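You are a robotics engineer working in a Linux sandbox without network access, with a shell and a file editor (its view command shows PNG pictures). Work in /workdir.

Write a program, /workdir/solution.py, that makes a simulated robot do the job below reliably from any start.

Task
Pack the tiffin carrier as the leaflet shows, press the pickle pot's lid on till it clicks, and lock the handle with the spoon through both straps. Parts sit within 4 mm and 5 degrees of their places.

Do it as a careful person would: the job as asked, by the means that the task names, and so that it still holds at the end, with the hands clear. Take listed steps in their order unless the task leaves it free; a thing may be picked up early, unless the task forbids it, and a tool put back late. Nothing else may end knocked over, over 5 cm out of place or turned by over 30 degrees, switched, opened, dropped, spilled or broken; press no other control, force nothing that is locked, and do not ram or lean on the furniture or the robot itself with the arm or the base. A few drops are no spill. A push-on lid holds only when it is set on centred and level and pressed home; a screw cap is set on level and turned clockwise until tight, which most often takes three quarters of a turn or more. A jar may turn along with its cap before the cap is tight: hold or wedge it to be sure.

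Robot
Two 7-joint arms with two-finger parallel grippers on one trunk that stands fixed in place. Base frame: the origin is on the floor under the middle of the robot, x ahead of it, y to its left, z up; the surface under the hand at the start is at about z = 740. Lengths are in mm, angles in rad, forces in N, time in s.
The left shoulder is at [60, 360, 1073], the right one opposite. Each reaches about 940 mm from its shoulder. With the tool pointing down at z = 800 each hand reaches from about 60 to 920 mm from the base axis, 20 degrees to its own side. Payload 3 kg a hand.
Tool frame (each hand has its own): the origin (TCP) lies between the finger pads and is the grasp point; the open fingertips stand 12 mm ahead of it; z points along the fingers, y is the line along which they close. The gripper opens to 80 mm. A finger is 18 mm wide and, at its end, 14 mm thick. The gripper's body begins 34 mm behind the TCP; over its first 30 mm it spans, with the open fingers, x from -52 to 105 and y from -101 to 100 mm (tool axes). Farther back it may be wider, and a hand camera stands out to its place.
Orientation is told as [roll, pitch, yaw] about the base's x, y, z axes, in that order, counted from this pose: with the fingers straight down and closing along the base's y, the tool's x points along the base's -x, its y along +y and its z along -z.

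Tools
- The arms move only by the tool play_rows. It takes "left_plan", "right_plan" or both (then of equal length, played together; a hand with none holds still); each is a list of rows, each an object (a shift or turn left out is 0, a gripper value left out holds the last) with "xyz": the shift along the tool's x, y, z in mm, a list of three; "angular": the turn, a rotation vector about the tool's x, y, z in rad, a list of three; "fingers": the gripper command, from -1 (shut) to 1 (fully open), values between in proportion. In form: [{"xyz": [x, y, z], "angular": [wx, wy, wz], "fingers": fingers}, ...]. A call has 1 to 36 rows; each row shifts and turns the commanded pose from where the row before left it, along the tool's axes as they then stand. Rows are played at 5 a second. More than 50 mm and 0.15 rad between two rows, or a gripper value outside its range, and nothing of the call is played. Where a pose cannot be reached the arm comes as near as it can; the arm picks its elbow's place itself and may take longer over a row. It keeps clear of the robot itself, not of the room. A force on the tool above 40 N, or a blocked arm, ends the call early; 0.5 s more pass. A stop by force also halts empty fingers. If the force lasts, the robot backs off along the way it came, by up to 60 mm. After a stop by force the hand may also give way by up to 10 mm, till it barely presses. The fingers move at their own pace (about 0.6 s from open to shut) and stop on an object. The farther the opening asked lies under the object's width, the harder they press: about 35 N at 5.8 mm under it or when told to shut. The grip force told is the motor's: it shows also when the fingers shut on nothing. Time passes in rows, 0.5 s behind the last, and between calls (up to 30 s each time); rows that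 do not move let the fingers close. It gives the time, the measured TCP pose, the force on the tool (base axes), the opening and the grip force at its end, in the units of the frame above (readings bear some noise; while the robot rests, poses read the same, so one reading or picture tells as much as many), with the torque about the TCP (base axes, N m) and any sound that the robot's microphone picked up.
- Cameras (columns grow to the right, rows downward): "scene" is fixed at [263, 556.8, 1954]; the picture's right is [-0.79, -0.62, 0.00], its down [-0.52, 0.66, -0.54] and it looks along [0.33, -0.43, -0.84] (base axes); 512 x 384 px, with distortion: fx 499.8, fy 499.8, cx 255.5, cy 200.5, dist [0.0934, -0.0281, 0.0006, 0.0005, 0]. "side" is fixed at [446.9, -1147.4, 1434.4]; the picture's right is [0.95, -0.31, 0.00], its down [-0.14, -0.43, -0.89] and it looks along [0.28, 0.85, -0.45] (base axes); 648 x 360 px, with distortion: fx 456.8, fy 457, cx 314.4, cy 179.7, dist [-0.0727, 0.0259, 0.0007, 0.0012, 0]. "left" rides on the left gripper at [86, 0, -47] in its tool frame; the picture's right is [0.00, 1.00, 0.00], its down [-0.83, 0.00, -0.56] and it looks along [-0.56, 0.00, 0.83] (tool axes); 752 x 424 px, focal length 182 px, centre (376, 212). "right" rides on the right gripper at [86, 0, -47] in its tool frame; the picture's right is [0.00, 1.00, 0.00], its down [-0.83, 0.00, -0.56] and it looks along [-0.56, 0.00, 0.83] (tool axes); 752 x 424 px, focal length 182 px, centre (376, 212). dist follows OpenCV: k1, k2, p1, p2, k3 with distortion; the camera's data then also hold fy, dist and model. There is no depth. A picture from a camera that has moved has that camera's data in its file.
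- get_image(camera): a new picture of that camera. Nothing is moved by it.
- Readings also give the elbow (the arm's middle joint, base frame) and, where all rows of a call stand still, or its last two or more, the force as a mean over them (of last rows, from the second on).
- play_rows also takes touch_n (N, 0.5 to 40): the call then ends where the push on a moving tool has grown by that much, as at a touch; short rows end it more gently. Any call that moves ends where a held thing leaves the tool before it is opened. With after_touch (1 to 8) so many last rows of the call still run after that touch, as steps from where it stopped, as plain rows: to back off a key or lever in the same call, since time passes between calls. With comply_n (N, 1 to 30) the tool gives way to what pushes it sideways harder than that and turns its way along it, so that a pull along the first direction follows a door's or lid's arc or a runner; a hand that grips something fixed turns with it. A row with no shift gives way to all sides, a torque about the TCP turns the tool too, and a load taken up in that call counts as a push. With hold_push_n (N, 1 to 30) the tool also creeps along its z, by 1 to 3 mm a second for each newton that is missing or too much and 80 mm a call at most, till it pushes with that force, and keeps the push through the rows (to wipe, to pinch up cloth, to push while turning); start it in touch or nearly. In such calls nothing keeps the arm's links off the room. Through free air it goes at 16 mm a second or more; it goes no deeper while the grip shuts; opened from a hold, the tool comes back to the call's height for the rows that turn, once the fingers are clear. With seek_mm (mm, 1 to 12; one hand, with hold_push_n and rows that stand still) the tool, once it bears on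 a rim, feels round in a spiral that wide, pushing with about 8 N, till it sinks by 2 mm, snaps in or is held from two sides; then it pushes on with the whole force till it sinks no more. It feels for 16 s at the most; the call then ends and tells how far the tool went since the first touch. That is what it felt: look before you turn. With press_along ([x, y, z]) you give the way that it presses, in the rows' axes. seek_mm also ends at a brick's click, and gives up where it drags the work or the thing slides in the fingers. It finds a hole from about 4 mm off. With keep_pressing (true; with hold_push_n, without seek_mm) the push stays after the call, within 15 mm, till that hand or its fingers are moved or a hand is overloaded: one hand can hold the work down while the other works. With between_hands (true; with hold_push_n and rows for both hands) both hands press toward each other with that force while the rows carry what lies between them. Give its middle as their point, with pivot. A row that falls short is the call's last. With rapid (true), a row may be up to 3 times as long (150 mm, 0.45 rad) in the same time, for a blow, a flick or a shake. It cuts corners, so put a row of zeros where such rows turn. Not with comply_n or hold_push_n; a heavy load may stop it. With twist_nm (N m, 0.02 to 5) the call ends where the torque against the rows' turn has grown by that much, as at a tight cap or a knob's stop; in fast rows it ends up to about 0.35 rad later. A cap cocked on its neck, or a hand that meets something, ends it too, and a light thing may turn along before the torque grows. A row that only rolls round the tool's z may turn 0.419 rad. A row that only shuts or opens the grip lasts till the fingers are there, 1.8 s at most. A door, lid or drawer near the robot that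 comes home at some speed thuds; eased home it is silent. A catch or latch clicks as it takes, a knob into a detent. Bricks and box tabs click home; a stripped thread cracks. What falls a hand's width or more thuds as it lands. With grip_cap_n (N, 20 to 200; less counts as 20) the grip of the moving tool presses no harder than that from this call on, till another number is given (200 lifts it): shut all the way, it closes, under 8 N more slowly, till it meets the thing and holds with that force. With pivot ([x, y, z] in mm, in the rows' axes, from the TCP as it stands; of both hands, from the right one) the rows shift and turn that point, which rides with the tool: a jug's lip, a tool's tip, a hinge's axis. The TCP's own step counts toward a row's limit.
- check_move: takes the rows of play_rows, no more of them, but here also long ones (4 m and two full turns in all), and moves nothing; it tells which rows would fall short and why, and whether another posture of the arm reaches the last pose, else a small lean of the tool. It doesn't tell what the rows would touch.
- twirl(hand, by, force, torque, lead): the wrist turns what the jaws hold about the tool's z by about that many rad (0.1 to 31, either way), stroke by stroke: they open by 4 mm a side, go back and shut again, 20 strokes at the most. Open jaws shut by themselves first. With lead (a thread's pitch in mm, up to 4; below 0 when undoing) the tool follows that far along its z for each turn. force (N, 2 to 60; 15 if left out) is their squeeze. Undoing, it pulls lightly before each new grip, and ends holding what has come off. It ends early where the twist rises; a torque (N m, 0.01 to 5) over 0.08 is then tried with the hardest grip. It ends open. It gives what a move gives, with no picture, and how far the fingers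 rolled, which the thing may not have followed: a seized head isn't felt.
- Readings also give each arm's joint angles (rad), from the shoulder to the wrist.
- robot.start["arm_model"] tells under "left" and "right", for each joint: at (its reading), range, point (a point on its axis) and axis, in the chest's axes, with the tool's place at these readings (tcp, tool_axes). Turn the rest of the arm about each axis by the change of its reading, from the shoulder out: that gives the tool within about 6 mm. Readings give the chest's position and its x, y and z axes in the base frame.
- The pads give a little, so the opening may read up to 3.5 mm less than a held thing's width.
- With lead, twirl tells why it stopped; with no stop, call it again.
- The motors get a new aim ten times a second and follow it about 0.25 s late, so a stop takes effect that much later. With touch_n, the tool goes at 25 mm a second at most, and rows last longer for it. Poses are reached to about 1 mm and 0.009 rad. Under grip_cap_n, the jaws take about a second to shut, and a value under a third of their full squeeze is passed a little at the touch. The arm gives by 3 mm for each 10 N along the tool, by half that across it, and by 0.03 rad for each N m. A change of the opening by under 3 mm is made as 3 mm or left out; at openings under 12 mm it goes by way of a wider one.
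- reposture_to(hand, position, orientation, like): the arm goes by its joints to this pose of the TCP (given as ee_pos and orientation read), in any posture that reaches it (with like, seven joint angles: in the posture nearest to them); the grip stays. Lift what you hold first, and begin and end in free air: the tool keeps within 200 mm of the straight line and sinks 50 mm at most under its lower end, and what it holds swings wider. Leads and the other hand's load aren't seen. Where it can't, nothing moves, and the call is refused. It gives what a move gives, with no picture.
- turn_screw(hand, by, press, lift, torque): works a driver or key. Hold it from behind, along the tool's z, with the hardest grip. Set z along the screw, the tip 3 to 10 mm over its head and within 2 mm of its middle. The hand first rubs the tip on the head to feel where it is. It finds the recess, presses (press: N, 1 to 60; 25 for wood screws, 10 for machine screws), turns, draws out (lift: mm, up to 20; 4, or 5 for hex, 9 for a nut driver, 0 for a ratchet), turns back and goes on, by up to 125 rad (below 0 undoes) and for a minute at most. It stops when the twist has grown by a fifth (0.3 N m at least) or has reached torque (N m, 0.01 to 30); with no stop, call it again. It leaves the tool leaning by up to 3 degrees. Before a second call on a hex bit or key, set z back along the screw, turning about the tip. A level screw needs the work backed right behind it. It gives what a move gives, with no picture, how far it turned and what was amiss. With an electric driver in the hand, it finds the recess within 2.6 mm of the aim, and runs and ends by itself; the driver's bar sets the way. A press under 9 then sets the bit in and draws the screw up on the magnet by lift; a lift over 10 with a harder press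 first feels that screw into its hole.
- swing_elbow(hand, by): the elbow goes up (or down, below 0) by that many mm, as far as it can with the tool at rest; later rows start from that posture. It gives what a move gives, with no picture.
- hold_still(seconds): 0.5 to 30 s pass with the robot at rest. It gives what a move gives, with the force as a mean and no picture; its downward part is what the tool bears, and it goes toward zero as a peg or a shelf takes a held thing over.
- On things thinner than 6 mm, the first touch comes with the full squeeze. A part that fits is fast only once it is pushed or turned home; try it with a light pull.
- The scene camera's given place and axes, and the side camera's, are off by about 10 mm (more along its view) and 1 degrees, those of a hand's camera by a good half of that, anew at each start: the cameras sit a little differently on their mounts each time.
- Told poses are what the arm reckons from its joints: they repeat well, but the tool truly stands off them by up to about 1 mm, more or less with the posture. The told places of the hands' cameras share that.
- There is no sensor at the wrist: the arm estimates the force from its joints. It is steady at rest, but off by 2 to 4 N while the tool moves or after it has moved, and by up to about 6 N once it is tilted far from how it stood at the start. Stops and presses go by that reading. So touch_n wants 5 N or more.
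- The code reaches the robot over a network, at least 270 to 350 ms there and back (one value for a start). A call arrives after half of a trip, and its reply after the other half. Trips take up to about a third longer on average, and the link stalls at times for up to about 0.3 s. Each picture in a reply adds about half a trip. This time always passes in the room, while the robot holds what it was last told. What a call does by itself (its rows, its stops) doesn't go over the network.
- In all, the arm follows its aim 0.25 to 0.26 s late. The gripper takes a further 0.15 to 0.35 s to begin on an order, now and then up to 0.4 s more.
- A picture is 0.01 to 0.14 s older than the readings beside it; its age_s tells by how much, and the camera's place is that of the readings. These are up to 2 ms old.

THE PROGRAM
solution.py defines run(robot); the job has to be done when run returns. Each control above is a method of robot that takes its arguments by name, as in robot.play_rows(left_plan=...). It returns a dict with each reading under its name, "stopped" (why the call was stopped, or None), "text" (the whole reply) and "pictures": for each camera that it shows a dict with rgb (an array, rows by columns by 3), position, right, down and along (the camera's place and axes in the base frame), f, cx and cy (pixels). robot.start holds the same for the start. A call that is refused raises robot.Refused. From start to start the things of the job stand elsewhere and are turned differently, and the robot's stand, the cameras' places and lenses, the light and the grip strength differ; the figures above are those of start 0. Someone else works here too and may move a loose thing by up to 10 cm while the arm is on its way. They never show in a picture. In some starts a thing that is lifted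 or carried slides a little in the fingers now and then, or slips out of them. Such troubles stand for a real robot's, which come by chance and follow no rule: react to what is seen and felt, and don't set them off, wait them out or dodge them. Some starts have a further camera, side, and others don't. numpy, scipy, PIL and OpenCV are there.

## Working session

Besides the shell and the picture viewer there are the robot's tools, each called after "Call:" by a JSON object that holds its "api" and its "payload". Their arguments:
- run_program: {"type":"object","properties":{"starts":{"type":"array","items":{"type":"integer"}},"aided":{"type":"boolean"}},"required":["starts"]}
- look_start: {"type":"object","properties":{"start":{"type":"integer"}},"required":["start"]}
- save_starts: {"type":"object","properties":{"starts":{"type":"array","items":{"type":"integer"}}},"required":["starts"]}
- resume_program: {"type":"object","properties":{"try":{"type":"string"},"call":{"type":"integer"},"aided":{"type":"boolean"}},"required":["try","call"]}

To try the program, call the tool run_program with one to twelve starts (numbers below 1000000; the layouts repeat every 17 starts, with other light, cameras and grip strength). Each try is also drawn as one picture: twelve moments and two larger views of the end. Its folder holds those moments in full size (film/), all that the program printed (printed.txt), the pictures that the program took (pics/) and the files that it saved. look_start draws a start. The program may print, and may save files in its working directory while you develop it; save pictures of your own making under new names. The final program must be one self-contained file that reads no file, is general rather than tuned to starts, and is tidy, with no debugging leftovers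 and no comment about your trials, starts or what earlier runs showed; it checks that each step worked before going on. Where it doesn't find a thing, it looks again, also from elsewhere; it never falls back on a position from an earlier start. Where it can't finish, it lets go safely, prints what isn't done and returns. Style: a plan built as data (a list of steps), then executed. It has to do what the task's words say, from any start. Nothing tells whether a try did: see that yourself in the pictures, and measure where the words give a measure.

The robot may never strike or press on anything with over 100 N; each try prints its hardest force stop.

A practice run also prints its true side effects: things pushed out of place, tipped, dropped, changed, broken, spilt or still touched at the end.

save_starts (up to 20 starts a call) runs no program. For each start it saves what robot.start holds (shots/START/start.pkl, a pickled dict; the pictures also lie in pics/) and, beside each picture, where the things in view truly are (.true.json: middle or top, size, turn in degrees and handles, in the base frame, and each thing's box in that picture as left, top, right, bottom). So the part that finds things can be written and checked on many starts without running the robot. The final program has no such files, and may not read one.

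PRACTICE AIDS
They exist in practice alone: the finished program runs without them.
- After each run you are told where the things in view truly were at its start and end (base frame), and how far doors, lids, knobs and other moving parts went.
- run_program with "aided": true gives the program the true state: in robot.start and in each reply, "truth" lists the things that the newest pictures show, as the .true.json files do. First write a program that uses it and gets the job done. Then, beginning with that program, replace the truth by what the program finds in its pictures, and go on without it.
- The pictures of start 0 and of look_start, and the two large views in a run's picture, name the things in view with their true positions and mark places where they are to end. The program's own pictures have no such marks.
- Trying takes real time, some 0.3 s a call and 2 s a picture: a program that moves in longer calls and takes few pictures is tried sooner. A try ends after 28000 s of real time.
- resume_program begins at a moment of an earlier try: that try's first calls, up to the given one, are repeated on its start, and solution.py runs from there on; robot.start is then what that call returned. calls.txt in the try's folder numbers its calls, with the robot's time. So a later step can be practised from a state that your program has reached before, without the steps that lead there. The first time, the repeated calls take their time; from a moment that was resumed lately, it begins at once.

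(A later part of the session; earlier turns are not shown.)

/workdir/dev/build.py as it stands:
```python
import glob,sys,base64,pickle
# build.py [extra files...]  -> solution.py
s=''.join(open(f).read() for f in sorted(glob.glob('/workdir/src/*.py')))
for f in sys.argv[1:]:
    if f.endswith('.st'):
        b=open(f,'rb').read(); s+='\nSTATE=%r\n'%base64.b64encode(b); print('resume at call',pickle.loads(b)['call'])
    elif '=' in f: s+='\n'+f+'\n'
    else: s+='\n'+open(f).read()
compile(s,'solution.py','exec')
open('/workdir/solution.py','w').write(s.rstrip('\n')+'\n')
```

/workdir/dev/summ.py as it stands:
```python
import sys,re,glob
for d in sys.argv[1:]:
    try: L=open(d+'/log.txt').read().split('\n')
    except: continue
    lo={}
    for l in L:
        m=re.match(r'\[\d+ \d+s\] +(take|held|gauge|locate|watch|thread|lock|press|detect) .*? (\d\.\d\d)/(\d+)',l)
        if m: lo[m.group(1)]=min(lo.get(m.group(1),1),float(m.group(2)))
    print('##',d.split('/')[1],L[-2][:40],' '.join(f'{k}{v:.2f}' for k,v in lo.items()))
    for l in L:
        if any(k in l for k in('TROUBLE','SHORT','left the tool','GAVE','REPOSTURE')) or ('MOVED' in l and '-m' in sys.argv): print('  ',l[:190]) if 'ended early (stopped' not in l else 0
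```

Call:
{"api": "run_program", "payload": {"starts": [600000,600001,600002,600003,600004,600005,600006,600007,600008,600009,600010,600011], "aided": true}}

```text
start 600000: the program ran to its end; ended at 694 s after 439 calls; force stops 0; side effects: none; picture: runs/066_start600000/film.png
truly, at the start (base frame, mm): tiffin frame middle [802.0, -85.0, 837.0], turned -75.0 degrees; chicken rice tin middle [676.0, 281.0, 766.0], turned -172.0 degrees; curry tin middle [804.0, -370.0, 766.0], turned -65.0 degrees; salad tin middle [737.0, 71.0, 766.0], turned 177.0 degrees; pickle pot middle [791.0, 230.0, 754.0], turned 23.0 degrees; tiffin lid middle [627.0, -173.0, 754.0], turned -108.0 degrees; tiffin handle middle [619.0, -311.0, 765.0], turned 11.0 degrees; tiffin spoon middle [596.0, 22.0, 759.0], turned -101.0 degrees; pickle pot lid middle [630.0, 420.0, 746.0], turned -74.0 degrees; spoon rest middle [596.0, 22.0, 749.0], turned -101.0 degrees
truly, at the end (base frame, mm): tiffin frame middle [757.0, -86.0, 837.0], turned 70.0 degrees; chicken rice tin middle [757.0, -86.0, 770.0], turned 88.0 degrees; curry tin middle [756.0, -86.0, 816.0], turned 4.0 degrees; salad tin middle [757.0, -86.0, 862.0], turned 157.0 degrees; pickle pot middle [757.0, -86.0, 860.0], turned 3.0 degrees; tiffin lid middle [757.0, -87.0, 896.0], turned -108.0 degrees; tiffin handle middle [756.0, -86.0, 935.0], turned 70.0 degrees; tiffin spoon middle [752.0, -99.0, 915.0], turned -110.0 degrees; pickle pot lid middle [757.0, -86.0, 872.0], turned -103.0 degrees
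done

start 600001: the program ran to its end; ended at 747 s after 430 calls; force stops 0; side effects: none; picture: runs/066_start600001/film.png
truly, at the start (base frame, mm): tiffin frame middle [751.0, 225.0, 837.0], turned -89.0 degrees; chicken rice tin middle [653.0, 412.0, 766.0], turned -87.0 degrees; curry tin middle [839.0, 6.0, 766.0], turned -26.0 degrees; salad tin middle [808.0, 395.0, 766.0], turned 25.0 degrees; pickle pot middle [665.0, 519.0, 754.0], turned -1.0 degrees; tiffin lid middle [614.0, -17.0, 754.0], turned -80.0 degrees; tiffin handle middle [760.0, -194.0, 765.0], turned 125.0 degrees; tiffin spoon middle [610.0, 189.0, 759.0], turned -106.0 degrees; pickle pot lid middle [750.0, 573.0, 746.0], turned -47.0 degrees; spoon rest middle [610.0, 189.0, 749.0], turned -106.0 degrees
truly, at the end (base frame, mm): tiffin frame middle [718.0, 226.0, 837.0], turned 70.0 degrees; chicken rice tin middle [718.0, 225.0, 770.0], turned -37.0 degrees; curry tin middle [717.0, 226.0, 816.0], turned -165.0 degrees; salad tin middle [718.0, 226.0, 862.0], turned -65.0 degrees; pickle pot middle [718.0, 226.0, 860.0], turned 19.0 degrees; tiffin lid middle [719.0, 226.0, 896.0], turned -20.0 degrees; tiffin handle middle [718.0, 225.0, 935.0], turned -108.0 degrees; tiffin spoon middle [714.0, 215.0, 915.0], turned -109.0 degrees; pickle pot lid middle [718.0, 226.0, 872.0], turned -38.0 degrees
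Trying to stand the frame where both hands reach it: the frame is not where it was.
done

start 600002: the program ran to its end; ended at 592 s after 393 calls; force stops 0; side effects: none; picture: runs/066_start600002/film.png
truly, at the start (base frame, mm): tiffin frame middle [772.0, 64.0, 837.0], turned -90.0 degrees; chicken rice tin middle [642.0, 296.0, 766.0], turned 104.0 degrees; curry tin middle [791.0, -136.0, 766.0], turned -91.0 degrees; salad tin middle [848.0, 329.0, 766.0], turned -77.0 degrees; pickle pot middle [846.0, 468.0, 754.0], turned -64.0 degrees; tiffin lid middle [627.0, -119.0, 754.0], turned -166.0 degrees; tiffin handle middle [659.0, -332.0, 765.0], turned -72.0 degrees; tiffin spoon middle [585.0, 98.0, 759.0], turned -76.0 degrees; pickle pot lid middle [743.0, 465.0, 746.0], turned 8.0 degrees; spoon rest middle [585.0, 98.0, 749.0], turned -76.0 degrees
truly, at the end (base frame, mm): tiffin frame middle [676.0, 125.0, 837.0], turned -110.0 degrees; chicken rice tin middle [677.0, 125.0, 770.0], turned 3.0 degrees; curry tin middle [676.0, 125.0, 816.0], turned -41.0 degrees; salad tin middle [677.0, 124.0, 862.0], turned 172.0 degrees; pickle pot middle [678.0, 124.0, 860.0], turned -154.0 degrees; tiffin lid middle [676.0, 125.0, 896.0], turned 164.0 degrees; tiffin handle middle [676.0, 124.0, 935.0], turned 70.0 degrees; tiffin spoon middle [672.0, 113.0, 915.0], turned -110.0 degrees; pickle pot lid middle [678.0, 124.0, 872.0], turned -72.0 degrees
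done

start 600003: the program ran to its end; ended at 813 s after 503 calls; force stops 0; side effects: none; picture: runs/066_start600003/film.png
truly, at the start (base frame, mm): tiffin frame middle [775.0, -163.0, 837.0], turned -8.0 degrees; chicken rice tin middle [652.0, 23.0, 766.0], turned -63.0 degrees; curry tin middle [843.0, -380.0, 766.0], turned 13.0 degrees; salad tin middle [825.0, 30.0, 766.0], turned 60.0 degrees; pickle pot middle [604.0, 157.0, 754.0], turned -136.0 degrees; tiffin lid middle [670.0, -384.0, 754.0], turned -12.0 degrees; tiffin handle middle [648.0, -578.0, 765.0], turned 160.0 degrees; tiffin spoon middle [655.0, -192.0, 759.0], turned -87.0 degrees; pickle pot lid middle [685.0, 263.0, 746.0], turned 37.0 degrees; spoon rest middle [655.0, -192.0, 749.0], turned -87.0 degrees
truly, at the end (base frame, mm): tiffin frame middle [737.0, -91.0, 837.0], turned -91.0 degrees; chicken rice tin middle [737.0, -90.0, 770.0], turned -13.0 degrees; curry tin middle [737.0, -90.0, 816.0], turned 72.0 degrees; salad tin middle [736.0, -90.0, 862.0], turned 50.0 degrees; pickle pot middle [736.0, -90.0, 860.0], turned -128.0 degrees; tiffin lid middle [737.0, -90.0, 896.0], turned 46.0 degrees; tiffin handle middle [737.0, -90.0, 935.0], turned -91.0 degrees; tiffin spoon middle [737.0, -104.0, 915.0], turned -91.0 degrees; pickle pot lid middle [736.0, -90.0, 872.0], turned -14.0 degrees
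Trying to stand the frame where both hands reach it: the frame is not where it was.
Trying to lay the tiffin lid on the salad tin: a move ended early (stopped in row 6 (right hand): the held thing left the tool; the commanded pose is now the measured one).
Trying to lock the handle with the spoon through both straps: the spoon does not go through the straps.
Trying to lock the handle with the spoon through both straps: the spoon is not where it was set down.
done

start 600004: the program ran to its end; ended at 622 s after 385 calls; force stops 0; side effects: none; picture: runs/066_start600004/film.png
truly, at the start (base frame, mm): tiffin frame middle [813.0, 85.0, 837.0], turned -96.0 degrees; chicken rice tin middle [581.0, 283.0, 766.0], turned -84.0 degrees; curry tin middle [831.0, -162.0, 766.0], turned -132.0 degrees; salad tin middle [840.0, 252.0, 766.0], turned -111.0 degrees; pickle pot middle [691.0, 276.0, 754.0], turned 40.0 degrees; tiffin lid middle [636.0, -198.0, 754.0], turned -78.0 degrees; tiffin handle middle [656.0, -354.0, 765.0], turned -78.0 degrees; tiffin spoon middle [627.0, 18.0, 759.0], turned -116.0 degrees; pickle pot lid middle [734.0, 414.0, 746.0], turned 4.0 degrees; spoon rest middle [627.0, 18.0, 749.0], turned -116.0 degrees
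truly, at the end (base frame, mm): tiffin frame middle [714.0, -17.0, 837.0], turned -110.0 degrees; chicken rice tin middle [715.0, -18.0, 770.0], turned 176.0 degrees; curry tin middle [715.0, -17.0, 816.0], turned -173.0 degrees; salad tin middle [714.0, -17.0, 862.0], turned 180.0 degrees; pickle pot middle [714.0, -17.0, 860.0], turned -20.0 degrees; tiffin lid middle [715.0, -17.0, 896.0], turned -78.0 degrees; tiffin handle middle [714.0, -17.0, 935.0], turned 70.0 degrees; tiffin spoon middle [710.0, -30.0, 915.0], turned -110.0 degrees; pickle pot lid middle [714.0, -17.0, 872.0], turned -66.0 degrees
done

start 600005: the program ran to its end; ended at 639 s after 402 calls; force stops 0; side effects: none; picture: runs/066_start600005/film.png
truly, at the start (base frame, mm): tiffin frame middle [730.0, 1.0, 837.0], turned -57.0 degrees; chicken rice tin middle [658.0, 214.0, 766.0], turned -37.0 degrees; curry tin middle [790.0, -207.0, 766.0], turned 178.0 degrees; salad tin middle [919.0, 189.0, 766.0], turned -147.0 degrees; pickle pot middle [846.0, 370.0, 754.0], turned 6.0 degrees; tiffin lid middle [653.0, -184.0, 754.0], turned 3.0 degrees; tiffin handle middle [639.0, -367.0, 765.0], turned 53.0 degrees; tiffin spoon middle [584.0, -2.0, 759.0], turned -79.0 degrees; pickle pot lid middle [709.0, 347.0, 746.0], turned 91.0 degrees; spoon rest middle [584.0, -2.0, 749.0], turned -79.0 degrees; leaflet middle [1010.0, -138.0, 873.0], turned -101.0 degrees
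truly, at the end (base frame, mm): tiffin frame middle [668.0, 63.0, 837.0], turned -110.0 degrees; chicken rice tin middle [668.0, 64.0, 770.0], turned -98.0 degrees; curry tin middle [669.0, 63.0, 816.0], turned -137.0 degrees; salad tin middle [668.0, 63.0, 862.0], turned -85.0 degrees; pickle pot middle [668.0, 63.0, 860.0], turned -62.0 degrees; tiffin lid middle [668.0, 64.0, 896.0], turned 13.0 degrees; tiffin handle middle [668.0, 62.0, 935.0], turned 70.0 degrees; tiffin spoon middle [663.0, 52.0, 915.0], turned -110.0 degrees; pickle pot lid middle [668.0, 63.0, 872.0], turned 21.0 degrees
done

start 600006: the program ran to its end; ended at 729 s after 438 calls; force stops 0; side effects: none; picture: runs/066_start600006/film.png
truly, at the start (base frame, mm): tiffin frame middle [809.0, 120.0, 837.0], turned -46.0 degrees; chicken rice tin middle [626.0, 280.0, 766.0], turned 94.0 degrees; curry tin middle [907.0, -106.0, 766.0], turned -104.0 degrees; salad tin middle [952.0, 286.0, 766.0], turned -91.0 degrees; pickle pot middle [776.0, 446.0, 754.0], turned 22.0 degrees; tiffin lid middle [670.0, -316.0, 754.0], turned 147.0 degrees; tiffin handle middle [815.0, -334.0, 765.0], turned -65.0 degrees; tiffin spoon middle [669.0, -93.0, 759.0], turned -93.0 degrees; pickle pot lid middle [679.0, 439.0, 746.0], turned -140.0 degrees; spoon rest middle [669.0, -93.0, 749.0], turned -93.0 degrees
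truly, at the end (base frame, mm): tiffin frame middle [647.0, 84.0, 837.0], turned -111.0 degrees; chicken rice tin middle [647.0, 84.0, 770.0], turned -7.0 degrees; curry tin middle [647.0, 84.0, 816.0], turned -109.0 degrees; salad tin middle [647.0, 85.0, 862.0], turned 27.0 degrees; pickle pot middle [648.0, 84.0, 860.0], turned -47.0 degrees; tiffin lid middle [647.0, 84.0, 896.0], turned 176.0 degrees; tiffin handle middle [647.0, 84.0, 935.0], turned 70.0 degrees; tiffin spoon middle [644.0, 72.0, 915.0], turned -111.0 degrees; pickle pot lid middle [648.0, 84.0, 872.0], turned 138.0 degrees
Trying to set the pickle pot in the salad tin: the pickle pot is not where it was.
done

start 600007: the program ran to its end; ended at 592 s after 372 calls; force stops 0; side effects: none; picture: runs/066_start600007/film.png
truly, at the start (base frame, mm): tiffin frame middle [749.0, 50.0, 837.0], turned 66.0 degrees; chicken rice tin middle [634.0, 248.0, 766.0], turned 124.0 degrees; curry tin middle [797.0, -173.0, 766.0], turned 77.0 degrees; salad tin middle [829.0, 277.0, 766.0], turned -107.0 degrees; pickle pot middle [602.0, 460.0, 754.0], turned 25.0 degrees; tiffin lid middle [629.0, -179.0, 754.0], turned -63.0 degrees; tiffin handle middle [728.0, -387.0, 765.0], turned 34.0 degrees; tiffin spoon middle [586.0, 28.0, 759.0], turned -119.0 degrees; pickle pot lid middle [801.0, 435.0, 746.0], turned 59.0 degrees; spoon rest middle [586.0, 28.0, 749.0], turned -119.0 degrees
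truly, at the end (base frame, mm): tiffin frame middle [749.0, 50.0, 837.0], turned 66.0 degrees; chicken rice tin middle [750.0, 51.0, 770.0], turned 31.0 degrees; curry tin middle [750.0, 51.0, 816.0], turned 82.0 degrees; salad tin middle [749.0, 51.0, 862.0], turned 179.0 degrees; pickle pot middle [749.0, 49.0, 860.0], turned 40.0 degrees; tiffin lid middle [749.0, 49.0, 896.0], turned -38.0 degrees; tiffin handle middle [749.0, 50.0, 935.0], turned 67.0 degrees; tiffin spoon middle [744.0, 37.0, 915.0], turned -114.0 degrees; pickle pot lid middle [749.0, 49.0, 872.0], turned 75.0 degrees
Trying to set the curry tin on the rice tin: the curry tin is not where it was.
done

start 600008: the program ran to its end; ended at 723 s after 432 calls; force stops 0; side effects: none; picture: runs/066_start600008/film.png
truly, at the start (base frame, mm): tiffin frame middle [756.0, 14.0, 837.0], turned 147.0 degrees; chicken rice tin middle [676.0, 271.0, 766.0], turned 82.0 degrees; curry tin middle [807.0, -190.0, 766.0], turned 98.0 degrees; salad tin middle [838.0, 246.0, 766.0], turned -13.0 degrees; pickle pot middle [695.0, 158.0, 754.0], turned -98.0 degrees; tiffin lid middle [639.0, -206.0, 754.0], turned 158.0 degrees; tiffin handle middle [679.0, -446.0, 765.0], turned 130.0 degrees; tiffin spoon middle [599.0, 66.0, 759.0], turned -70.0 degrees; pickle pot lid middle [819.0, 363.0, 746.0], turned 119.0 degrees; spoon rest middle [599.0, 66.0, 749.0], turned -70.0 degrees
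truly, at the end (base frame, mm): tiffin frame middle [791.0, 109.0, 837.0], turned -109.0 degrees; chicken rice tin middle [792.0, 109.0, 770.0], turned -5.0 degrees; curry tin middle [792.0, 109.0, 816.0], turned 68.0 degrees; salad tin middle [792.0, 110.0, 862.0], turned -22.0 degrees; pickle pot middle [792.0, 109.0, 860.0], turned 173.0 degrees; tiffin lid middle [792.0, 108.0, 896.0], turned -141.0 degrees; tiffin handle middle [791.0, 110.0, 935.0], turned -109.0 degrees; tiffin spoon middle [788.0, 97.0, 915.0], turned -110.0 degrees; pickle pot lid middle [792.0, 109.0, 872.0], turned 50.0 degrees
done

start 600009: the program ran to its end; ended at 694 s after 433 calls; force stops 1, the hardest at 40 N; side effects: none; picture: runs/066_start600009/film.png
truly, at the start (base frame, mm): tiffin frame middle [819.0, 104.0, 837.0], turned 45.0 degrees; chicken rice tin middle [639.0, 364.0, 766.0], turned 105.0 degrees; curry tin middle [750.0, -137.0, 766.0], turned 176.0 degrees; salad tin middle [806.0, 282.0, 766.0], turned -103.0 degrees; pickle pot middle [741.0, 516.0, 754.0], turned -30.0 degrees; tiffin lid middle [595.0, -100.0, 754.0], turned 118.0 degrees; tiffin handle middle [812.0, -325.0, 765.0], turned 60.0 degrees; tiffin spoon middle [559.0, 169.0, 759.0], turned -85.0 degrees; pickle pot lid middle [676.0, 205.0, 746.0], turned -98.0 degrees; spoon rest middle [559.0, 169.0, 749.0], turned -85.0 degrees
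truly, at the end (base frame, mm): tiffin frame middle [735.0, 95.0, 837.0], turned 71.0 degrees; chicken rice tin middle [734.0, 95.0, 770.0], turned 7.0 degrees; curry tin middle [734.0, 94.0, 816.0], turned -122.0 degrees; salad tin middle [735.0, 95.0, 862.0], turned -161.0 degrees; pickle pot middle [735.0, 96.0, 860.0], turned -109.0 degrees; tiffin lid middle [735.0, 95.0, 896.0], turned 88.0 degrees; tiffin handle middle [734.0, 95.0, 935.0], turned 71.0 degrees; tiffin spoon middle [731.0, 83.0, 915.0], turned -110.0 degrees; pickle pot lid middle [735.0, 96.0, 872.0], turned -138.0 degrees
Trying to set the rice tin in the frame: a move ended early (stopped in row 4 (left hand): the force on the tool passed its limit at 40 N (the readings are from after the stop); the commanded pose is now the measured one).
done

start 600010: the program ran to its end; ended at 642 s after 400 calls; force stops 0; side effects: none; picture: runs/066_start600010/film.png
truly, at the start (base frame, mm): tiffin frame middle [787.0, 135.0, 837.0], turned 98.0 degrees; chicken rice tin middle [631.0, 233.0, 766.0], turned -170.0 degrees; curry tin middle [830.0, -80.0, 766.0], turned -32.0 degrees; salad tin middle [916.0, 312.0, 766.0], turned -8.0 degrees; pickle pot middle [825.0, 440.0, 754.0], turned -177.0 degrees; tiffin lid middle [654.0, -221.0, 754.0], turned 119.0 degrees; tiffin handle middle [760.0, -416.0, 765.0], turned 136.0 degrees; tiffin spoon middle [585.0, 27.0, 759.0], turned -110.0 degrees; pickle pot lid middle [580.0, 385.0, 746.0], turned 40.0 degrees; spoon rest middle [585.0, 27.0, 749.0], turned -110.0 degrees; leaflet middle [1035.0, -93.0, 873.0], turned -87.0 degrees
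truly, at the end (base frame, mm): tiffin frame middle [702.0, 100.0, 837.0], turned 69.0 degrees; chicken rice tin middle [702.0, 100.0, 770.0], turned 100.0 degrees; curry tin middle [701.0, 100.0, 816.0], turned -63.0 degrees; salad tin middle [702.0, 100.0, 862.0], turned 23.0 degrees; pickle pot middle [702.0, 100.0, 860.0], turned 102.0 degrees; tiffin lid middle [702.0, 100.0, 896.0], turned -51.0 degrees; tiffin handle middle [701.0, 99.0, 935.0], turned -111.0 degrees; tiffin spoon middle [697.0, 88.0, 915.0], turned -110.0 degrees; pickle pot lid middle [702.0, 100.0, 872.0], turned -31.0 degrees
Trying to lay the tiffin lid on the salad tin: the tiffin lid is not where it was.
done

start 600011: the program ran to its end; ended at 771 s after 463 calls; force stops 0; side effects: none; picture: runs/066_start600011/film.png
truly, at the start (base frame, mm): tiffin frame middle [764.0, -53.0, 837.0], turned -90.0 degrees; chicken rice tin middle [609.0, 244.0, 766.0], turned -124.0 degrees; curry tin middle [813.0, -251.0, 766.0], turned -47.0 degrees; salad tin middle [826.0, 257.0, 766.0], turned 142.0 degrees; pickle pot middle [557.0, 31.0, 754.0], turned -70.0 degrees; tiffin lid middle [607.0, -173.0, 754.0], turned -103.0 degrees; tiffin handle middle [653.0, -474.0, 765.0], turned 177.0 degrees; tiffin spoon middle [635.0, 37.0, 759.0], turned -99.0 degrees; pickle pot lid middle [759.0, 123.0, 746.0], turned 161.0 degrees; spoon rest middle [635.0, 37.0, 749.0], turned -99.0 degrees
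truly, at the end (base frame, mm): tiffin frame middle [759.0, -1.0, 837.0], turned -89.0 degrees; chicken rice tin middle [759.0, -1.0, 770.0], turned 172.0 degrees; curry tin middle [759.0, -1.0, 816.0], turned 24.0 degrees; salad tin middle [759.0, -2.0, 862.0], turned 82.0 degrees; pickle pot middle [759.0, -2.0, 860.0], turned -59.0 degrees; tiffin lid middle [760.0, -1.0, 896.0], turned 10.0 degrees; tiffin handle middle [760.0, -1.0, 935.0], turned -89.0 degrees; tiffin spoon middle [760.0, -14.0, 915.0], turned -89.0 degrees; pickle pot lid middle [759.0, -2.0, 872.0], turned 152.0 degrees
Trying to stand the frame where both hands reach it: the frame is not where it was.
Trying to slip the handle over both straps: the handle hangs askew in the fingers.
Trying to slip the handle over both straps: the handle has slid in the fingers.
done
```

```bash
cd /workdir && python3 dev/build.py && python3 dev/summ.py runs/066_start* | grep -v SHORT | cut -c1-220
```

```text
## 066_start600000 [439 694s] DONE detect0.80 take0.87 held0.51 locate0.61 gauge0.75 press0.84 watch0.69
   [431 680s]    REPOSTURE left [-2.44, 0.834, 2.335, 2.553, -0.592, 1.293, 0.272] [-0.288, -0.557, 0.04, 2.59, 0.024, 1.11, -0.264] [419.9, 449.7, 1079.5] [-0.002, 0.002, 0.002]
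## 066_start600001 [430 747s] DONE detect0.74 take0.49 held0.48 locate0.73 gauge0.64 press0.89 watch0.71
   [32 90s] TROUBLE the frame is not where it was
   [422 734s]    REPOSTURE left [0.583, -0.756, -0.728, 2.567, -0.503, 1.229, 0.188] [-0.066, -0.564, -0.164, 2.59, -0.096, 1.112, -0.166] [420.3, 450.3, 1079.6] [-0.002, 0.0, -0.001]
## 066_start600002 [393 592s] DONE detect0.71 take0.73 held0.48 locate0.52 gauge0.61 press0.76 watch0.66
## 066_start600003 [503 813s] DONE detect0.74 take0.44 held0.40 locate0.23 gauge0.53 press0.80 watch0.59
   [31 84s] TROUBLE the frame is not where it was
   [279 495s]    STOP stopped in row 6 (right hand): the held thing left the tool; the comma [421.0, 451.0, 1081.0] [783.2, -360.0, 783.2]
   [404 671s] TROUBLE the spoon does not go through the straps
   [432 709s] TROUBLE the spoon is not where it was set down
## 066_start600004 [385 622s] DONE detect0.77 take0.85 held0.57 locate0.59 gauge0.75 press0.87 watch0.71
## 066_start600005 [402 639s] DONE detect0.71 take0.81 held0.61 locate0.71 gauge0.76 press0.80 watch0.62
## 066_start600006 [438 729s] DONE detect0.74 take0.67 held0.46 locate0.69 gauge0.77 press0.90 watch0.80
   [218 396s] TROUBLE the pickle pot is not where it was
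## 066_start600007 [372 592s] DONE detect0.57 take0.54 held0.47 gauge0.58 locate0.52 press0.69 watch0.54
   [71 153s] TROUBLE the curry tin is not where it was
## 066_start600008 [432 723s] DONE detect0.81 take0.82 held0.60 locate0.71 gauge0.70 press0.63 watch0.61
## 066_start600009 [433 694s] DONE detect0.58 take0.72 held0.50 locate0.58 gauge0.55 press0.77 watch0.54
## 066_start600010 [400 642s] DONE detect0.60 take0.52 held0.50 locate0.57 gauge0.56 press0.83 watch0.66
   [262 431s] TROUBLE the tiffin lid is not where it was
## 066_start600011 [463 771s] DONE detect0.55 take0.43 held0.19 gauge0.59 locate0.51 press0.64 watch0.66
   [31 87s] TROUBLE the frame is not where it was
   [308 545s] TROUBLE the handle hangs askew in the fingers
   [334 583s] TROUBLE the handle has slid in the fingers
```

```bash
cd /workdir && sed -n '/===== 1 /,/===== 3/p' runs/066_start600009/log.txt | cut -c1-230
```

```text
[26 50s] ===== 1 stand the frame where both hands reach it
[26 50s] TAKE frame left lean -0.0 cost 5.2 to [736.6  93.4 740. ] y-110.0 t0.0
[30 90s]    take frame d [-0.1  0.4 -1. ] [ 0.   0.  -0.6] 0.72/216 [820.3 103.3 739. ] y-135.6 t0.0 TRUE [819, 104, 837] z740 y45 t0
[32 92s]    take frame d [ 0.  -0.2 -0.2] [ 0.   0.  -0.2] 0.74/425 [820.2 103.4 739.8] y-135.8 t0.0 TRUE [819, 104, 837] z740 y45 t0
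[34 96s]    take frame d [ 0.  -0.1 -0.1] [0.  0.  0.2] 0.74/632 [820.1 103.4 739.9] y-135.6 t0.0 TRUE [819, 104, 837] z740 y45 t0
[38 101s]    held [0.4 1.5 1.5] [ 0.8  0.1 -0.9] 0.73/185 disp3.2 o2.9 at [818.9 103.9 753.5] y-135.9 t0.3 TRUE [820, 104, 851] z754 y44 t0
[40 105s]    held [ 0.2  0.1 -0.1] [-0.9 -0.2  0.4] 0.69/183 disp3.6 o2.9 at [737.1  93.8 754.5] y-110.3 t0.2 TRUE [738, 94, 851] z752 y71 t0
[42 110s]    STOP stopped in row 10 (left hand): the force on the tool changed by as muc [713.5, 38.1, 915.1] [420.9, -450.7, 1078.1]
[46 115s]    locate frame d [-0.1 -0.6 -0.4] [0.2 0.  0.3] 0.75/213 [736.   93.7 739.6] y-109.7 t0.2 TRUE [735, 95, 837] z740 y71 t0
[50 119s]    locate frame d [ 0.  -0.8 -0.3] [ 0.2 -0.   0.1] 0.80/655 [735.8  93.7 739.7] y-109.9 t0.2 TRUE [735, 95, 837] z740 y71 t0
[50 119s] ===== 2 set the rice tin in the frame
[50 119s] TAKE rice tin left lean -0.0 cost 0.2 to [735.8  93.7 744. ] y70.1 t0.0
[53 124s]    take tin d [ 0.6 -0.1  0.7] [0. 0. 0.] 0.96/172 [638.9 362.6 740.7] y170.0 t0.0 TRUE [639, 364, 766] z740 y105 t0
[55 126s]    take tin d [-0.4  0.   0.5] [0. 0. 0.] 0.93/314 [639.2 362.5 740.5] y170.0 t0.0 TRUE [639, 364, 766] z740 y105 t0
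[57 129s]    take tin d [-0.2 -0.1  0.4] [0. 0. 0.] 0.88/431 [639.5 362.5 740.4] y170.0 t0.0 TRUE [639, 364, 766] z740 y105 t0
[60 134s]    STOP stopped in row 4 (left hand): the force on the tool passed its limit a [628.6, 307.9, 804.6] [420.9, -450.8, 1078.1]
[60 134s] TROUBLE a move ended early (stopped in row 4 (left hand): the force on the tool passed its limit at 40 N (the readings are from after the stop); the commanded pose is now the measured one)
[72 153s]  detect rice tin [638.7 358.  739.2] y0.0 t0.0 0.62/333 TRUE [639, 359, 766] z740 y105 t0
[72 153s]    as_it_lies tin d [ 2.7 -0.   0.3] [-0.1 -2.8 -0. ] 0.64/345 [641.5 358.  740.3] y-0.0 t2.8 TRUE [639, 359, 766] z740 y105 t0
[72 153s]    as_it_lies tin d [ 0.  -0.  -0.7] [0. 0. 0.] 0.63/342 [638.8 358.  739.3] y0.0 t0.0 TRUE [639, 359, 766] z740 y105 t0
[72 153s] TAKE rice tin left lean -0.0 cost 0.2 to [735.8  93.7 744. ] y70.1 t0.0
[75 158s]    take tin d [-0.4  0.4  0.7] [0. 0. 0.] 0.96/173 [639.  357.5 740.7] y170.0 t0.0 TRUE [639, 359, 766] z740 y105 t0
[77 160s]    take tin d [-0.1 -0.1  0.5] [0. 0. 0.] 0.93/316 [639.2 357.6 740.5] y170.0 t0.0 TRUE [639, 359, 766] z740 y105 t0
[79 164s]    take tin d [-0.  -0.1  0.4] [0. 0. 0.] 0.91/447 [639.2 357.7 740.4] y170.0 t0.0 TRUE [639, 359, 766] z740 y105 t0
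[83 169s]    held [0.3 0.7 0.1] [0.1 0.3 0. ] 0.88/110 disp0.9 o2.9 at [639.4 357.5 753.9] y170.0 t0.1 TRUE [638, 358, 780] z754 y106 t0
[85 175s]    held [ 0.1  0.1 -0.1] [ 0.1 -0.1 -0. ] 0.75/94 disp0.4 o2.9 at [801.1  69.7 946.3] y70.2 t0.1 TRUE [800, 71, 972] z946 y6 t0
[85 175s]    gauge outline d [-0.7  0.2  2.4] [0.  0.  0.4] 0.70/189 [736.2  94.2 742.4] y-109.4 t0.0 TRUE [735, 95, 837] z740 y71 t0
[85 175s]    gauge outline d [-0.  0.  0.] [0. 0. 0.] 0.71/191 [736.2  94.2 742.4] y-109.4 t0.0 TRUE [735, 95, 837] z740 y71 t0
[87 179s]    held [-0.1 -0.  -0. ] [0.1 0.1 0. ] 0.80/100 disp0.1 o2.9 at [736.4  93.4 946.3] y70.2 t0.2 TRUE [736, 94, 972] z946 y6 t0
[87 179s]    gauge outline d [ 0.2 -0.4  1.4] [ 0.   0.  -0.1] 0.72/311 [735.7  94.2 741.4] y-109.5 t0.0 TRUE [735, 95, 837] z740 y71 t0
[87 179s]    gauge outline d [ 0. -0.  0.] [0. 0. 0.] 0.71/309 [735.7  94.2 741.4] y-109.5 t0.0 TRUE [735, 95, 837] z740 y71 t0
[89 181s]    held [-0. -0. -0.] [ 0.1  0.1 -0. ] 0.74/93 disp0.2 o2.9 at [736.3  94.7 941.4] y70.7 t0.2 TRUE [735, 96, 967] z941 y7 t0
[89 181s]    gauge outline d [ 0.1 -0.2  0.9] [ 0.   0.  -0.2] 0.73/431 [735.5  94.2 740.9] y-109.7 t0.0 TRUE [735, 95, 837] z740 y71 t0
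[89 181s]    gauge outline d [-0. -0.  0.] [ 0.  0. -0.] 0.73/429 [735.5  94.2 740.9] y-109.8 t0.0 TRUE [735, 95, 837] z740 y71 t0
[91 185s]    held [-0.  0. -0.] [ 0.1  0.1 -0. ] 0.80/100 disp0.2 o2.9 at [735.2  93.5 928.9] y70.2 t0.2 TRUE [734, 94, 955] z929 y7 t0
[93 188s]    held [ 0.1  0.1 -0. ] [ 0.1 -0.  -0. ] 0.78/97 disp0.2 o2.9 at [735.4  95.1 912.7] y70.2 t0.1 TRUE [734, 96, 938] z912 y7 t0
[95 191s]    held [ 0.1  0.1 -0. ] [ 0.1  0.  -0. ] 0.81/101 disp0.1 o2.9 at [735.   94.5 894.7] y70.2 t0.1 TRUE [734, 95, 920] z894 y7 t0
[97 193s]    held [-0.   0.1 -0. ] [ 0.  0. -0.] 0.74/93 disp0.1 o2.9 at [735.8  93.9 873.7] y70.2 t0.3 TRUE [735, 95, 900] z873 y7 t0
[99 197s]    held [-0.   0.1  0. ] [ 0.1  0.1 -0. ] 0.74/92 disp0.2 o2.9 at [735.5  94.5 824.8] y70.3 t0.0 TRUE [734, 95, 850] z824 y7 t0
[101 202s]    held [-0.4  0.4 -6.7] [ 0.7  0.3 -0. ] 0.73/88 disp7.4 o2.6 at [735.7  94.  753. ] y70.2 t0.0 TRUE [734, 95, 772] z745 y7 t1
[104 207s]    held [-0.1 -0.2 -0.3] [-0. -0.  0.] 0.74/89 disp0.4 o2.6 at [801.5  71.8 948. ] y70.3 t0.1 TRUE [800, 73, 974] z948 y7 t0
[104 207s]    gauge outline d [-0.2  0.4  1.5] [0.  0.  0.6] 0.69/200 [736.   94.3 741.5] y-109.2 t0.0 TRUE [735, 95, 837] z740 y71 t0
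[104 207s]    gauge outline d [ 0. -0.  0.] [0. 0. 0.] 0.68/197 [735.9  94.3 741.5] y-109.1 t0.0 TRUE [735, 95, 837] z740 y71 t0
[106 210s]    held [-0.1 -0.2 -0.1] [-0.1  0.   0. ] 0.78/94 disp0.3 o2.6 at [736.2  93.9 946.3] y70.7 t0.1 TRUE [735, 95, 972] z946 y8 t0
[106 210s]    gauge outline d [ 0.  -0.3  1.3] [ 0.   0.  -0.1] 0.73/330 [735.7  94.4 741.3] y-109.3 t0.0 TRUE [735, 95, 837] z740 y71 t0
[106 210s]    gauge outline d [-0. -0.  0.] [ 0.  0. -0.] 0.73/327 [735.7  94.4 741.3] y-109.3 t0.0 TRUE [735, 95, 837] z740 y71 t0
[108 212s]    held [-0.  -0.2 -0.1] [-0.1 -0.   0. ] 0.78/94 disp0.3 o2.6 at [735.5  93.8 941.2] y70.7 t0.1 TRUE [734, 95, 967] z941 y8 t0
[108 212s]    gauge outline d [ 0.1 -0.2  1.3] [ 0.   0.  -0.1] 0.74/447 [735.5  94.3 741.3] y-109.4 t0.0 TRUE [735, 95, 837] z740 y71 t0
[108 212s]    gauge outline d [-0.  0.  0.] [0. 0. 0.] 0.74/445 [735.5  94.3 741.3] y-109.4 t0.0 TRUE [735, 95, 837] z740 y71 t0
[110 215s]    held [-0.  -0.1 -0.1] [-0. -0.  0.] 0.76/92 disp0.1 o2.6 at [735.   94.5 928. ] y70.7 t0.3 TRUE [734, 96, 954] z928 y8 t0
[112 218s]    held [-0.1 -0.2 -0.2] [-0.1  0.   0. ] 0.76/92 disp0.3 o2.6 at [735.7  94.1 913.1] y70.8 t0.2 TRUE [734, 95, 939] z913 y8 t0
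[114 221s]    held [-0.1 -0.3 -0.2] [-0.1 -0.   0. ] 0.75/91 disp0.4 o2.6 at [735.8  94.5 894.9] y70.8 t0.2 TRUE [734, 96, 921] z894 y8 t0
[116 224s]    held [-0.1  0.  -0.1] [-0.  0.  0.] 0.82/99 disp0.2 o2.6 at [735.4  94.2 874.8] y70.3 t0.3 TRUE [734, 95, 901] z875 y7 t0
[118 227s]    held [0.  0.1 0. ] [ 0.1  0.1 -0. ] 0.69/84 disp0.1 o2.6 at [735.1  94.1 824.5] y70.8 t0.1 TRUE [734, 95, 851] z824 y8 t0
[120 232s]    held [-0.   0.1  0. ] [ 0.1  0.1 -0. ] 0.72/87 disp0.2 o2.6 at [735.2  95.5 753. ] y70.7 t0.0 TRUE [734, 96, 779] z753 y8 t0
[121 236s]    STOP stopped in row 13 (left hand): the force on the tool changed by as muc [681.6, 114.2, 799.9] [420.9, -450.7, 1078.1]
[125 241s]    locate tin d [0.  0.8 0.2] [-0.   0.1 -0. ] 0.75/111 [734.7  94.7 744.2] y70.6 t0.1 TRUE [734, 95, 770] z744 y7 t0
[129 245s]    locate tin d [0.  0.9 0.3] [-0.   0.1 -0. ] 0.82/349 [734.6  94.6 744.3] y70.6 t0.1 TRUE [734, 95, 770] z744 y7 t0
[129 245s] ===== 3 set the curry tin on the rice tin
```

```bash
cd /workdir && sed -n '/===== 10/,/===== 12/p' runs/066_start600003/log.txt | cut -c1-200
```

```text
[353 604s] ===== 10 lock the handle with the spoon through both straps
[353 604s] TAKE spoon right lean 15.0 cost 10.1 to [ 736.1 -102.3  917. ] y-90.7 t0.0
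[356 609s]    take spoon d [-0.3  0.1  0.7] [ 0.   0.  -0.1] 1.00/157 [ 654.2 -192.   761.2] y-86.8 t0.0 TRUE [655, -192, 759] z756 y-87 t0
[358 611s]    take spoon d [-0.2  0.   0.6] [0. 0. 0.] 1.00/314 [ 654.3 -191.9  761.1] y-86.8 t0.0 TRUE [655, -192, 759] z756 y-87 t0
[360 614s]    take spoon d [ 0.3 -0.   0.9] [0. 0. 0.] 1.00/469 [ 654.3 -192.1  761.4] y-86.8 t0.0 TRUE [655, -192, 759] z756 y-87 t0
[366 623s]    gauge outline d [ 1.1 -0.7  0.4] [ 0.   0.  -0.3] 0.75/147 [735.5 -91.3 740.4] y-91.0 t0.0 TRUE [737, -91, 837] z740 y-91 t0
[366 623s]    gauge outline d [0. 0. 0.] [ 0.  0. -0.] 0.90/95 [735.5 -91.4 740.4] y-91.0 t0.0 TRUE [737, -91, 837] z740 y-91 t0
[372 633s]    watch head d [ 0.2  1.1 -0.6] [0.  0.  0.2] 0.59/558 [736.6 -91.6 739.4] y-90.8 t0.0 
[372 633s]    watch straps d [ 0.1 -0.3  0. ] [0.  0.  0.2] 0.70/157 [736.3 -91.6 739.4] y-90.6 t0.0 
[373 633s]    held_spoon spoon d [-1.4 -7.9  1.2] [0.5 0.4 5.6] 0.53/167 [ 724.9 -270.6  920. ] y-85.3 t0.7 
[373 633s]    held_spoon straps d [-0.  -0.8  1.3] [0. 0. 0.] 0.90/79 [735.5 -91.6 740.7] y-90.6 t0.0 
[373 633s]    held_spoon d [-5.4 -9.3  2.4] [0.3 1.1 7.1] 0.51/229 tip,bowl in frame [ 75.8 -22.8   6.  252.5  -1.7   1.8]
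[378 640s]    watch head d [-0.1  0.2  0.1] [ 0.   0.  -0.2] 0.60/569 [736.5 -91.6 739.4] y-90.8 t0.0 
[378 640s]    watch straps d [ 0.1 -0.3  0. ] [0.  0.  0.2] 0.71/161 [736.2 -91.6 739.4] y-90.5 t0.0 
[379 640s]    held_spoon spoon d [-1.3 -5.6  1.9] [0.6 1.  1.5] 0.58/187 [ 729.8 -269.6  918.7] y-89.5 t0.8 
[379 640s]    held_spoon straps d [-0.  -0.8  1.2] [0. 0. 0.] 0.91/62 [735.3 -91.6 740.6] y-90.5 t0.0 
[379 640s]    held_spoon d [ 3.9 -5.6  2. ] [0.4 1.9 3.8] 0.47/215 tip,bowl in frame [ 83.5 -10.7   3.8 261.1  -0.1  -0.8]
[384 647s]    watch head d [-0.1  0.3  0.1] [ 0.   0.  -0.3] 0.60/573 [736.5 -91.5 739.5] y-90.9 t0.0 
[384 647s]    watch straps d [ 0.1 -0.2  0. ] [0.  0.  0.2] 0.76/171 [736.3 -91.5 739.5] y-90.7 t0.0 
[385 647s]    held_spoon spoon d [-3.1 -1.4  0.4] [ 0.3 -0.2 -0.5] 0.62/199 [ 732.9 -268.3  918.9] y-90.8 t0.7 
[385 647s]    held_spoon straps d [ 0.  -0.7  1.4] [0. 0. 0.] 0.90/55 [735.5 -91.5 741. ] y-90.7 t0.0 
[385 647s]    held_spoon d [-7.2 -0.4  0.2] [-0.2  0.2  0.9] 0.49/220 tip,bowl in frame [ 72.8  -2.4   1.6 250.7   1.5   0.5]
[390 654s]    watch head d [-0.   0.2  0.1] [ 0.   0.  -0.2] 0.60/573 [736.5 -91.5 739.7] y-90.9 t0.0 
[390 654s]    watch straps d [ 0.  -0.5  0. ] [0.  0.  0.4] 0.73/164 [736.  -91.5 739.7] y-90.5 t0.0 
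[391 654s]    held_spoon spoon d [-1.4  0.  -1.4] [0.3 2.7 2. ] 0.57/184 [ 733.7 -270.2  915.7] y-88.7 t2.5 
[391 654s]    held_spoon straps d [ 0.  -0.5  0.9] [0. 0. 0.] 0.98/57 [735.5 -91.5 740.6] y-90.5 t0.0 
[391 654s]    held_spoon d [-4.6 -1.5 -0.9] [-0.3  2.9  1.8] 0.48/217 tip,bowl in frame [ 75.7  -5.    3.  253.4   0.   -5.2]
[396 661s]    watch head d [-0.   0.5 -0.3] [ 0.   0.  -0.3] 0.61/587 [736.5 -91.5 739.3] y-90.8 t0.0 
[396 661s]    watch straps d [ 0.  -0.2  0. ] [0.  0.  0.1] 0.69/158 [736.2 -91.6 739.3] y-90.7 t0.0 
[397 661s]    held_spoon spoon d [-1.6  2.6 -0.6] [ 0.4 -0.1  0.3] 0.65/207 [ 737.3 -269.6  917.2] y-90.3 t0.3 
[397 661s]    held_spoon straps d [ 0.  -0.9  1.2] [0. 0. 0.] 0.97/46 [735.4 -91.6 740.5] y-90.7 t0.0 
[397 661s]    held_spoon d [-1.9  2.4 -0.9] [ 0.1 -0.4 -0.7] 0.53/239 tip,bowl in frame [ 77.7   4.   -1.1 255.7   2.2  -0.3]
[402 667s]    watch head d [-0.   0.2  0. ] [0.  0.  0.1] 0.60/574 [736.5 -91.6 739.4] y-90.6 t0.0 
[402 667s]    watch straps d [ 0.  -0.4  0. ] [0.  0.  0.4] 0.69/148 [736.  -91.6 739.4] y-90.1 t0.0 
[403 667s]    held_spoon spoon d [-2.3 -0.2 -0.9] [ 0.4 -0.2 -1. ] 0.61/194 [ 734.5 -269.2  917.1] y-91.8 t0.4 
[403 667s]    held_spoon straps d [ 0.  -0.7  1.3] [0. 0. 0.] 0.95/51 [735.3 -91.6 740.7] y-90.1 t0.0 
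[403 667s]    held_spoon d [15.5 -2.1  1.6] [ 0.7 -1.5 -1.3] 0.49/219 tip,bowl in frame [ 95.5   0.1  -0.3 273.4  -5.8   3.7]
[404 671s] TROUBLE the spoon does not go through the straps
[410 683s]    STOP stopped in row 9 (right hand): the force on the tool changed by as muc [420.9, 451.4, 1079.9] [658.9, -270.3, 761.8]
[414 687s]    locate spoon d [-0.3 -1.   1.8] [ 1.1 -1.   0.6] 0.26/39 [ 653.2 -191.9  762.3] y-86.2 t1.5 TRUE [667, -194, 754] z742 y-96 t6
[421 696s]    locate spoon d [ 0.3 -0.3  2.2] [ 1.3 -0.8  0.9] 0.28/42 [ 654.  -192.4  762.7] y-85.8 t1.5 TRUE [668, -193, 754] z742 y-96 t6
[428 705s]    locate spoon d [-0.2  0.2  1.8] [ 1.1 -1.1  0.3] 0.26/38 [ 654.5 -191.9  762.3] y-86.5 t1.6 TRUE [667, -193, 754] z742 y-96 t6
[432 709s]    locate spoon d [-2.4  0.8  1.1] [ 4.  -1.2 -0.3] 0.23/108 [ 654.9 -189.7  761.6] y-87.1 t4.2 TRUE [667, -193, 754] z742 y-96 t6
[432 709s] TROUBLE the spoon is not where it was set down
[441 724s]  detect spoon [ 664.6 -192.6  760.8] y-93.4 t0.0 0.84/397 TRUE [667, -193, 754] z742 y-96 t6
[441 724s]  detect spoon [ 668.  -194.8  752.3] y-93.1 t0.0 0.74/352 TRUE [667, -193, 754] z742 y-96 t6
[441 724s]    as_it_lies spoon d [-0.1  1.2 -2.8] [ 1.9 -5.2 -1.9] 0.95/451 [ 665.8 -192.6  757.7] y-95.3 t5.6 TRUE [667, -193, 754] z742 y-96 t6
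[441 724s]    as_it_lies spoon d [-0.  -0.   0.4] [ 0.  0. -0.] 0.84/397 [ 664.6 -192.6  760.9] y-93.4 t0.0 TRUE [667, -193, 754] z742 y-96 t6
[441 724s] TAKE spoon right lean 15.0 cost 12.0 to [ 735.3 -103.4  917. ] y-91.0 t0.0
[444 731s]    take spoon d [-1.   1.9 -1.9] [-0.  -3.7 -2.3] 0.93/148 [ 666.5 -191.7  758.6] y-95.6 t3.7 TRUE [667, -193, 754] z742 y-96 t6
[446 733s]    take spoon d [ 0.5  0.  -1.8] [ 0.5 -0.6  0. ] 0.93/295 [ 666.5 -192.3  758.7] y-95.6 t4.4 TRUE [667, -193, 754] z742 y-96 t6
[448 736s]    take spoon d [ 0.1 -0.2 -3.5] [-0.1 -1.2  0. ] 0.92/441 [ 666.3 -192.6  757. ] y-95.6 t5.5 TRUE [667, -193, 754] z742 y-96 t6
[454 746s]    gauge outline d [-0.2  0.3  0.6] [0.  0.  0.1] 0.75/149 [735.8 -91.2 740.6] y-90.9 t0.0 TRUE [737, -90, 837] z740 y-91 t0
[454 746s]    gauge outline d [-0.  -0.2  0. ] [0.  0.  0.2] 0.94/101 [735.6 -91.2 740.6] y-90.7 t0.0 TRUE [737, -90, 837] z740 y-91 t0
[460 756s]    watch head d [-0.   1.2 -0.7] [ 0.   0.  -0.4] 0.60/576 [736.8 -91.2 739.3] y-91.1 t0.0 
[460 756s]    watch straps d [ 0.3 -0.2  0. ] [0.  0.  0.3] 0.73/165 [736.5 -91.4 739.3] y-90.8 t0.0 
[461 756s]    held_spoon spoon d [ 1.5 -0.  -4.4] [ 0.7 -1.5  0.1] 0.70/218 [ 733.5 -272.3  914.4] y-90.7 t1.5 
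[461 756s]    held_spoon straps d [ 0.  -0.7  1.1] [0. 0. 0.] 0.90/78 [735.8 -91.4 740.4] y-90.8 t0.0 
[461 756s]    held_spoon d [ 0.6 -0.1 -4.2] [ 0.3 -1.5  0.6] 0.75/330 tip,bowl in frame [ 80.   -1.5  -5.3 258.    0.5  -1. ]
[466 762s]    watch head d [0.  0.1 0.1] [ 0.   0.  -0.1] 0.59/567 [736.7 -91.4 739.4] y-90.9 t0.0 
[466 762s]    watch straps d [ 0.1 -0.4  0. ] [0.  0.  0.4] 0.74/164 [736.3 -91.5 739.4] y-90.5 t0.0 
[467 762s]    held_spoon spoon d [-0.  -0.5  0.2] [ 0.7  0.1 -0.3] 0.66/205 [ 733.9 -271.4  917.3] y-91.1 t1.0 
[467 762s]    held_spoon straps d [-0.  -0.4  1.2] [0. 0. 0.] 0.92/85 [735.9 -91.5 740.6] y-90.5 t0.0 
[467 762s]    held_spoon d [ 0.1 -0.4  0.1] [0.  0.1 0. ] 0.72/317 tip,bowl in frame [ 80.   -0.2  -0.4 258.   -0.8  -0.4]
[467 762s]    carrier head d [ 0. -0.  0.] [0. 0. 0.] 0.63/318 [736.3 -91.6 739.4] y-90.5 t0.0 
[470 766s]    carrier head d [0.1 0.  0. ] [0. 0. 0.] 0.63/319 [736.3 -91.7 739.4] y-90.5 t0.0 
[473 769s]    carrier head d [ 0.1 -0.   0. ] [0. 0. 0.] 0.64/326 [736.3 -91.7 739.4] y-90.5 t0.0 
[476 772s]    carrier head d [ 0.1 -0.   0. ] [0. 0. 0.] 0.64/322 [736.3 -91.6 739.4] y-90.5 t0.0 
[479 777s]    carrier head d [ 0.1 -0.   0. ] [0. 0. 0.] 0.63/323 [736.3 -91.6 739.4] y-90.5 t0.0 
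[482 782s]    carrier head d [0. 0. 0.] [0. 0. 0.] 0.65/332 [736.3 -91.6 739.4] y-90.5 t0.0 
[485 786s]    carrier head d [ 0.1 -0.   0. ] [0. 0. 0.] 0.64/322 [736.3 -91.7 739.4] y-90.5 t0.0 
[488 789s]    carrier head d [0.2 0.  0. ] [0. 0. 0.] 0.63/319 [736.3 -91.8 739.4] y-90.5 t0.0 
[491 792s]    carrier head d [ 0.1 -0.   0. ] [0. 0. 0.] 0.60/309 [736.3 -91.7 739.4] y-90.5 t0.0 
[494 796s]    carrier head d [ 0.3 -0.   0. ] [0. 0. 0.] 0.60/311 [736.3 -91.8 739.4] y-90.5 t0.0 
[498 805s] ===== 11 see that the spoon lies in its place
[502 808s]    settle head d [-1.1  0.1  0.4] [0.  0.  0.3] 0.57/571 [735.7 -90.1 740.4] y-90.4 t0.0 TRUE [737, -104, 915] z912 y-91 t0
[502 808s]    settle bowl d [ 1.  -0.3 -0.1] [0. 0. 0.] 0.89/78 [ 735.3 -103.1  917.3] y-90.4 t0.0 TRUE [737, -104, 915] z912 y-91 t0
[502 808s] ===== 12 take the hands away
```

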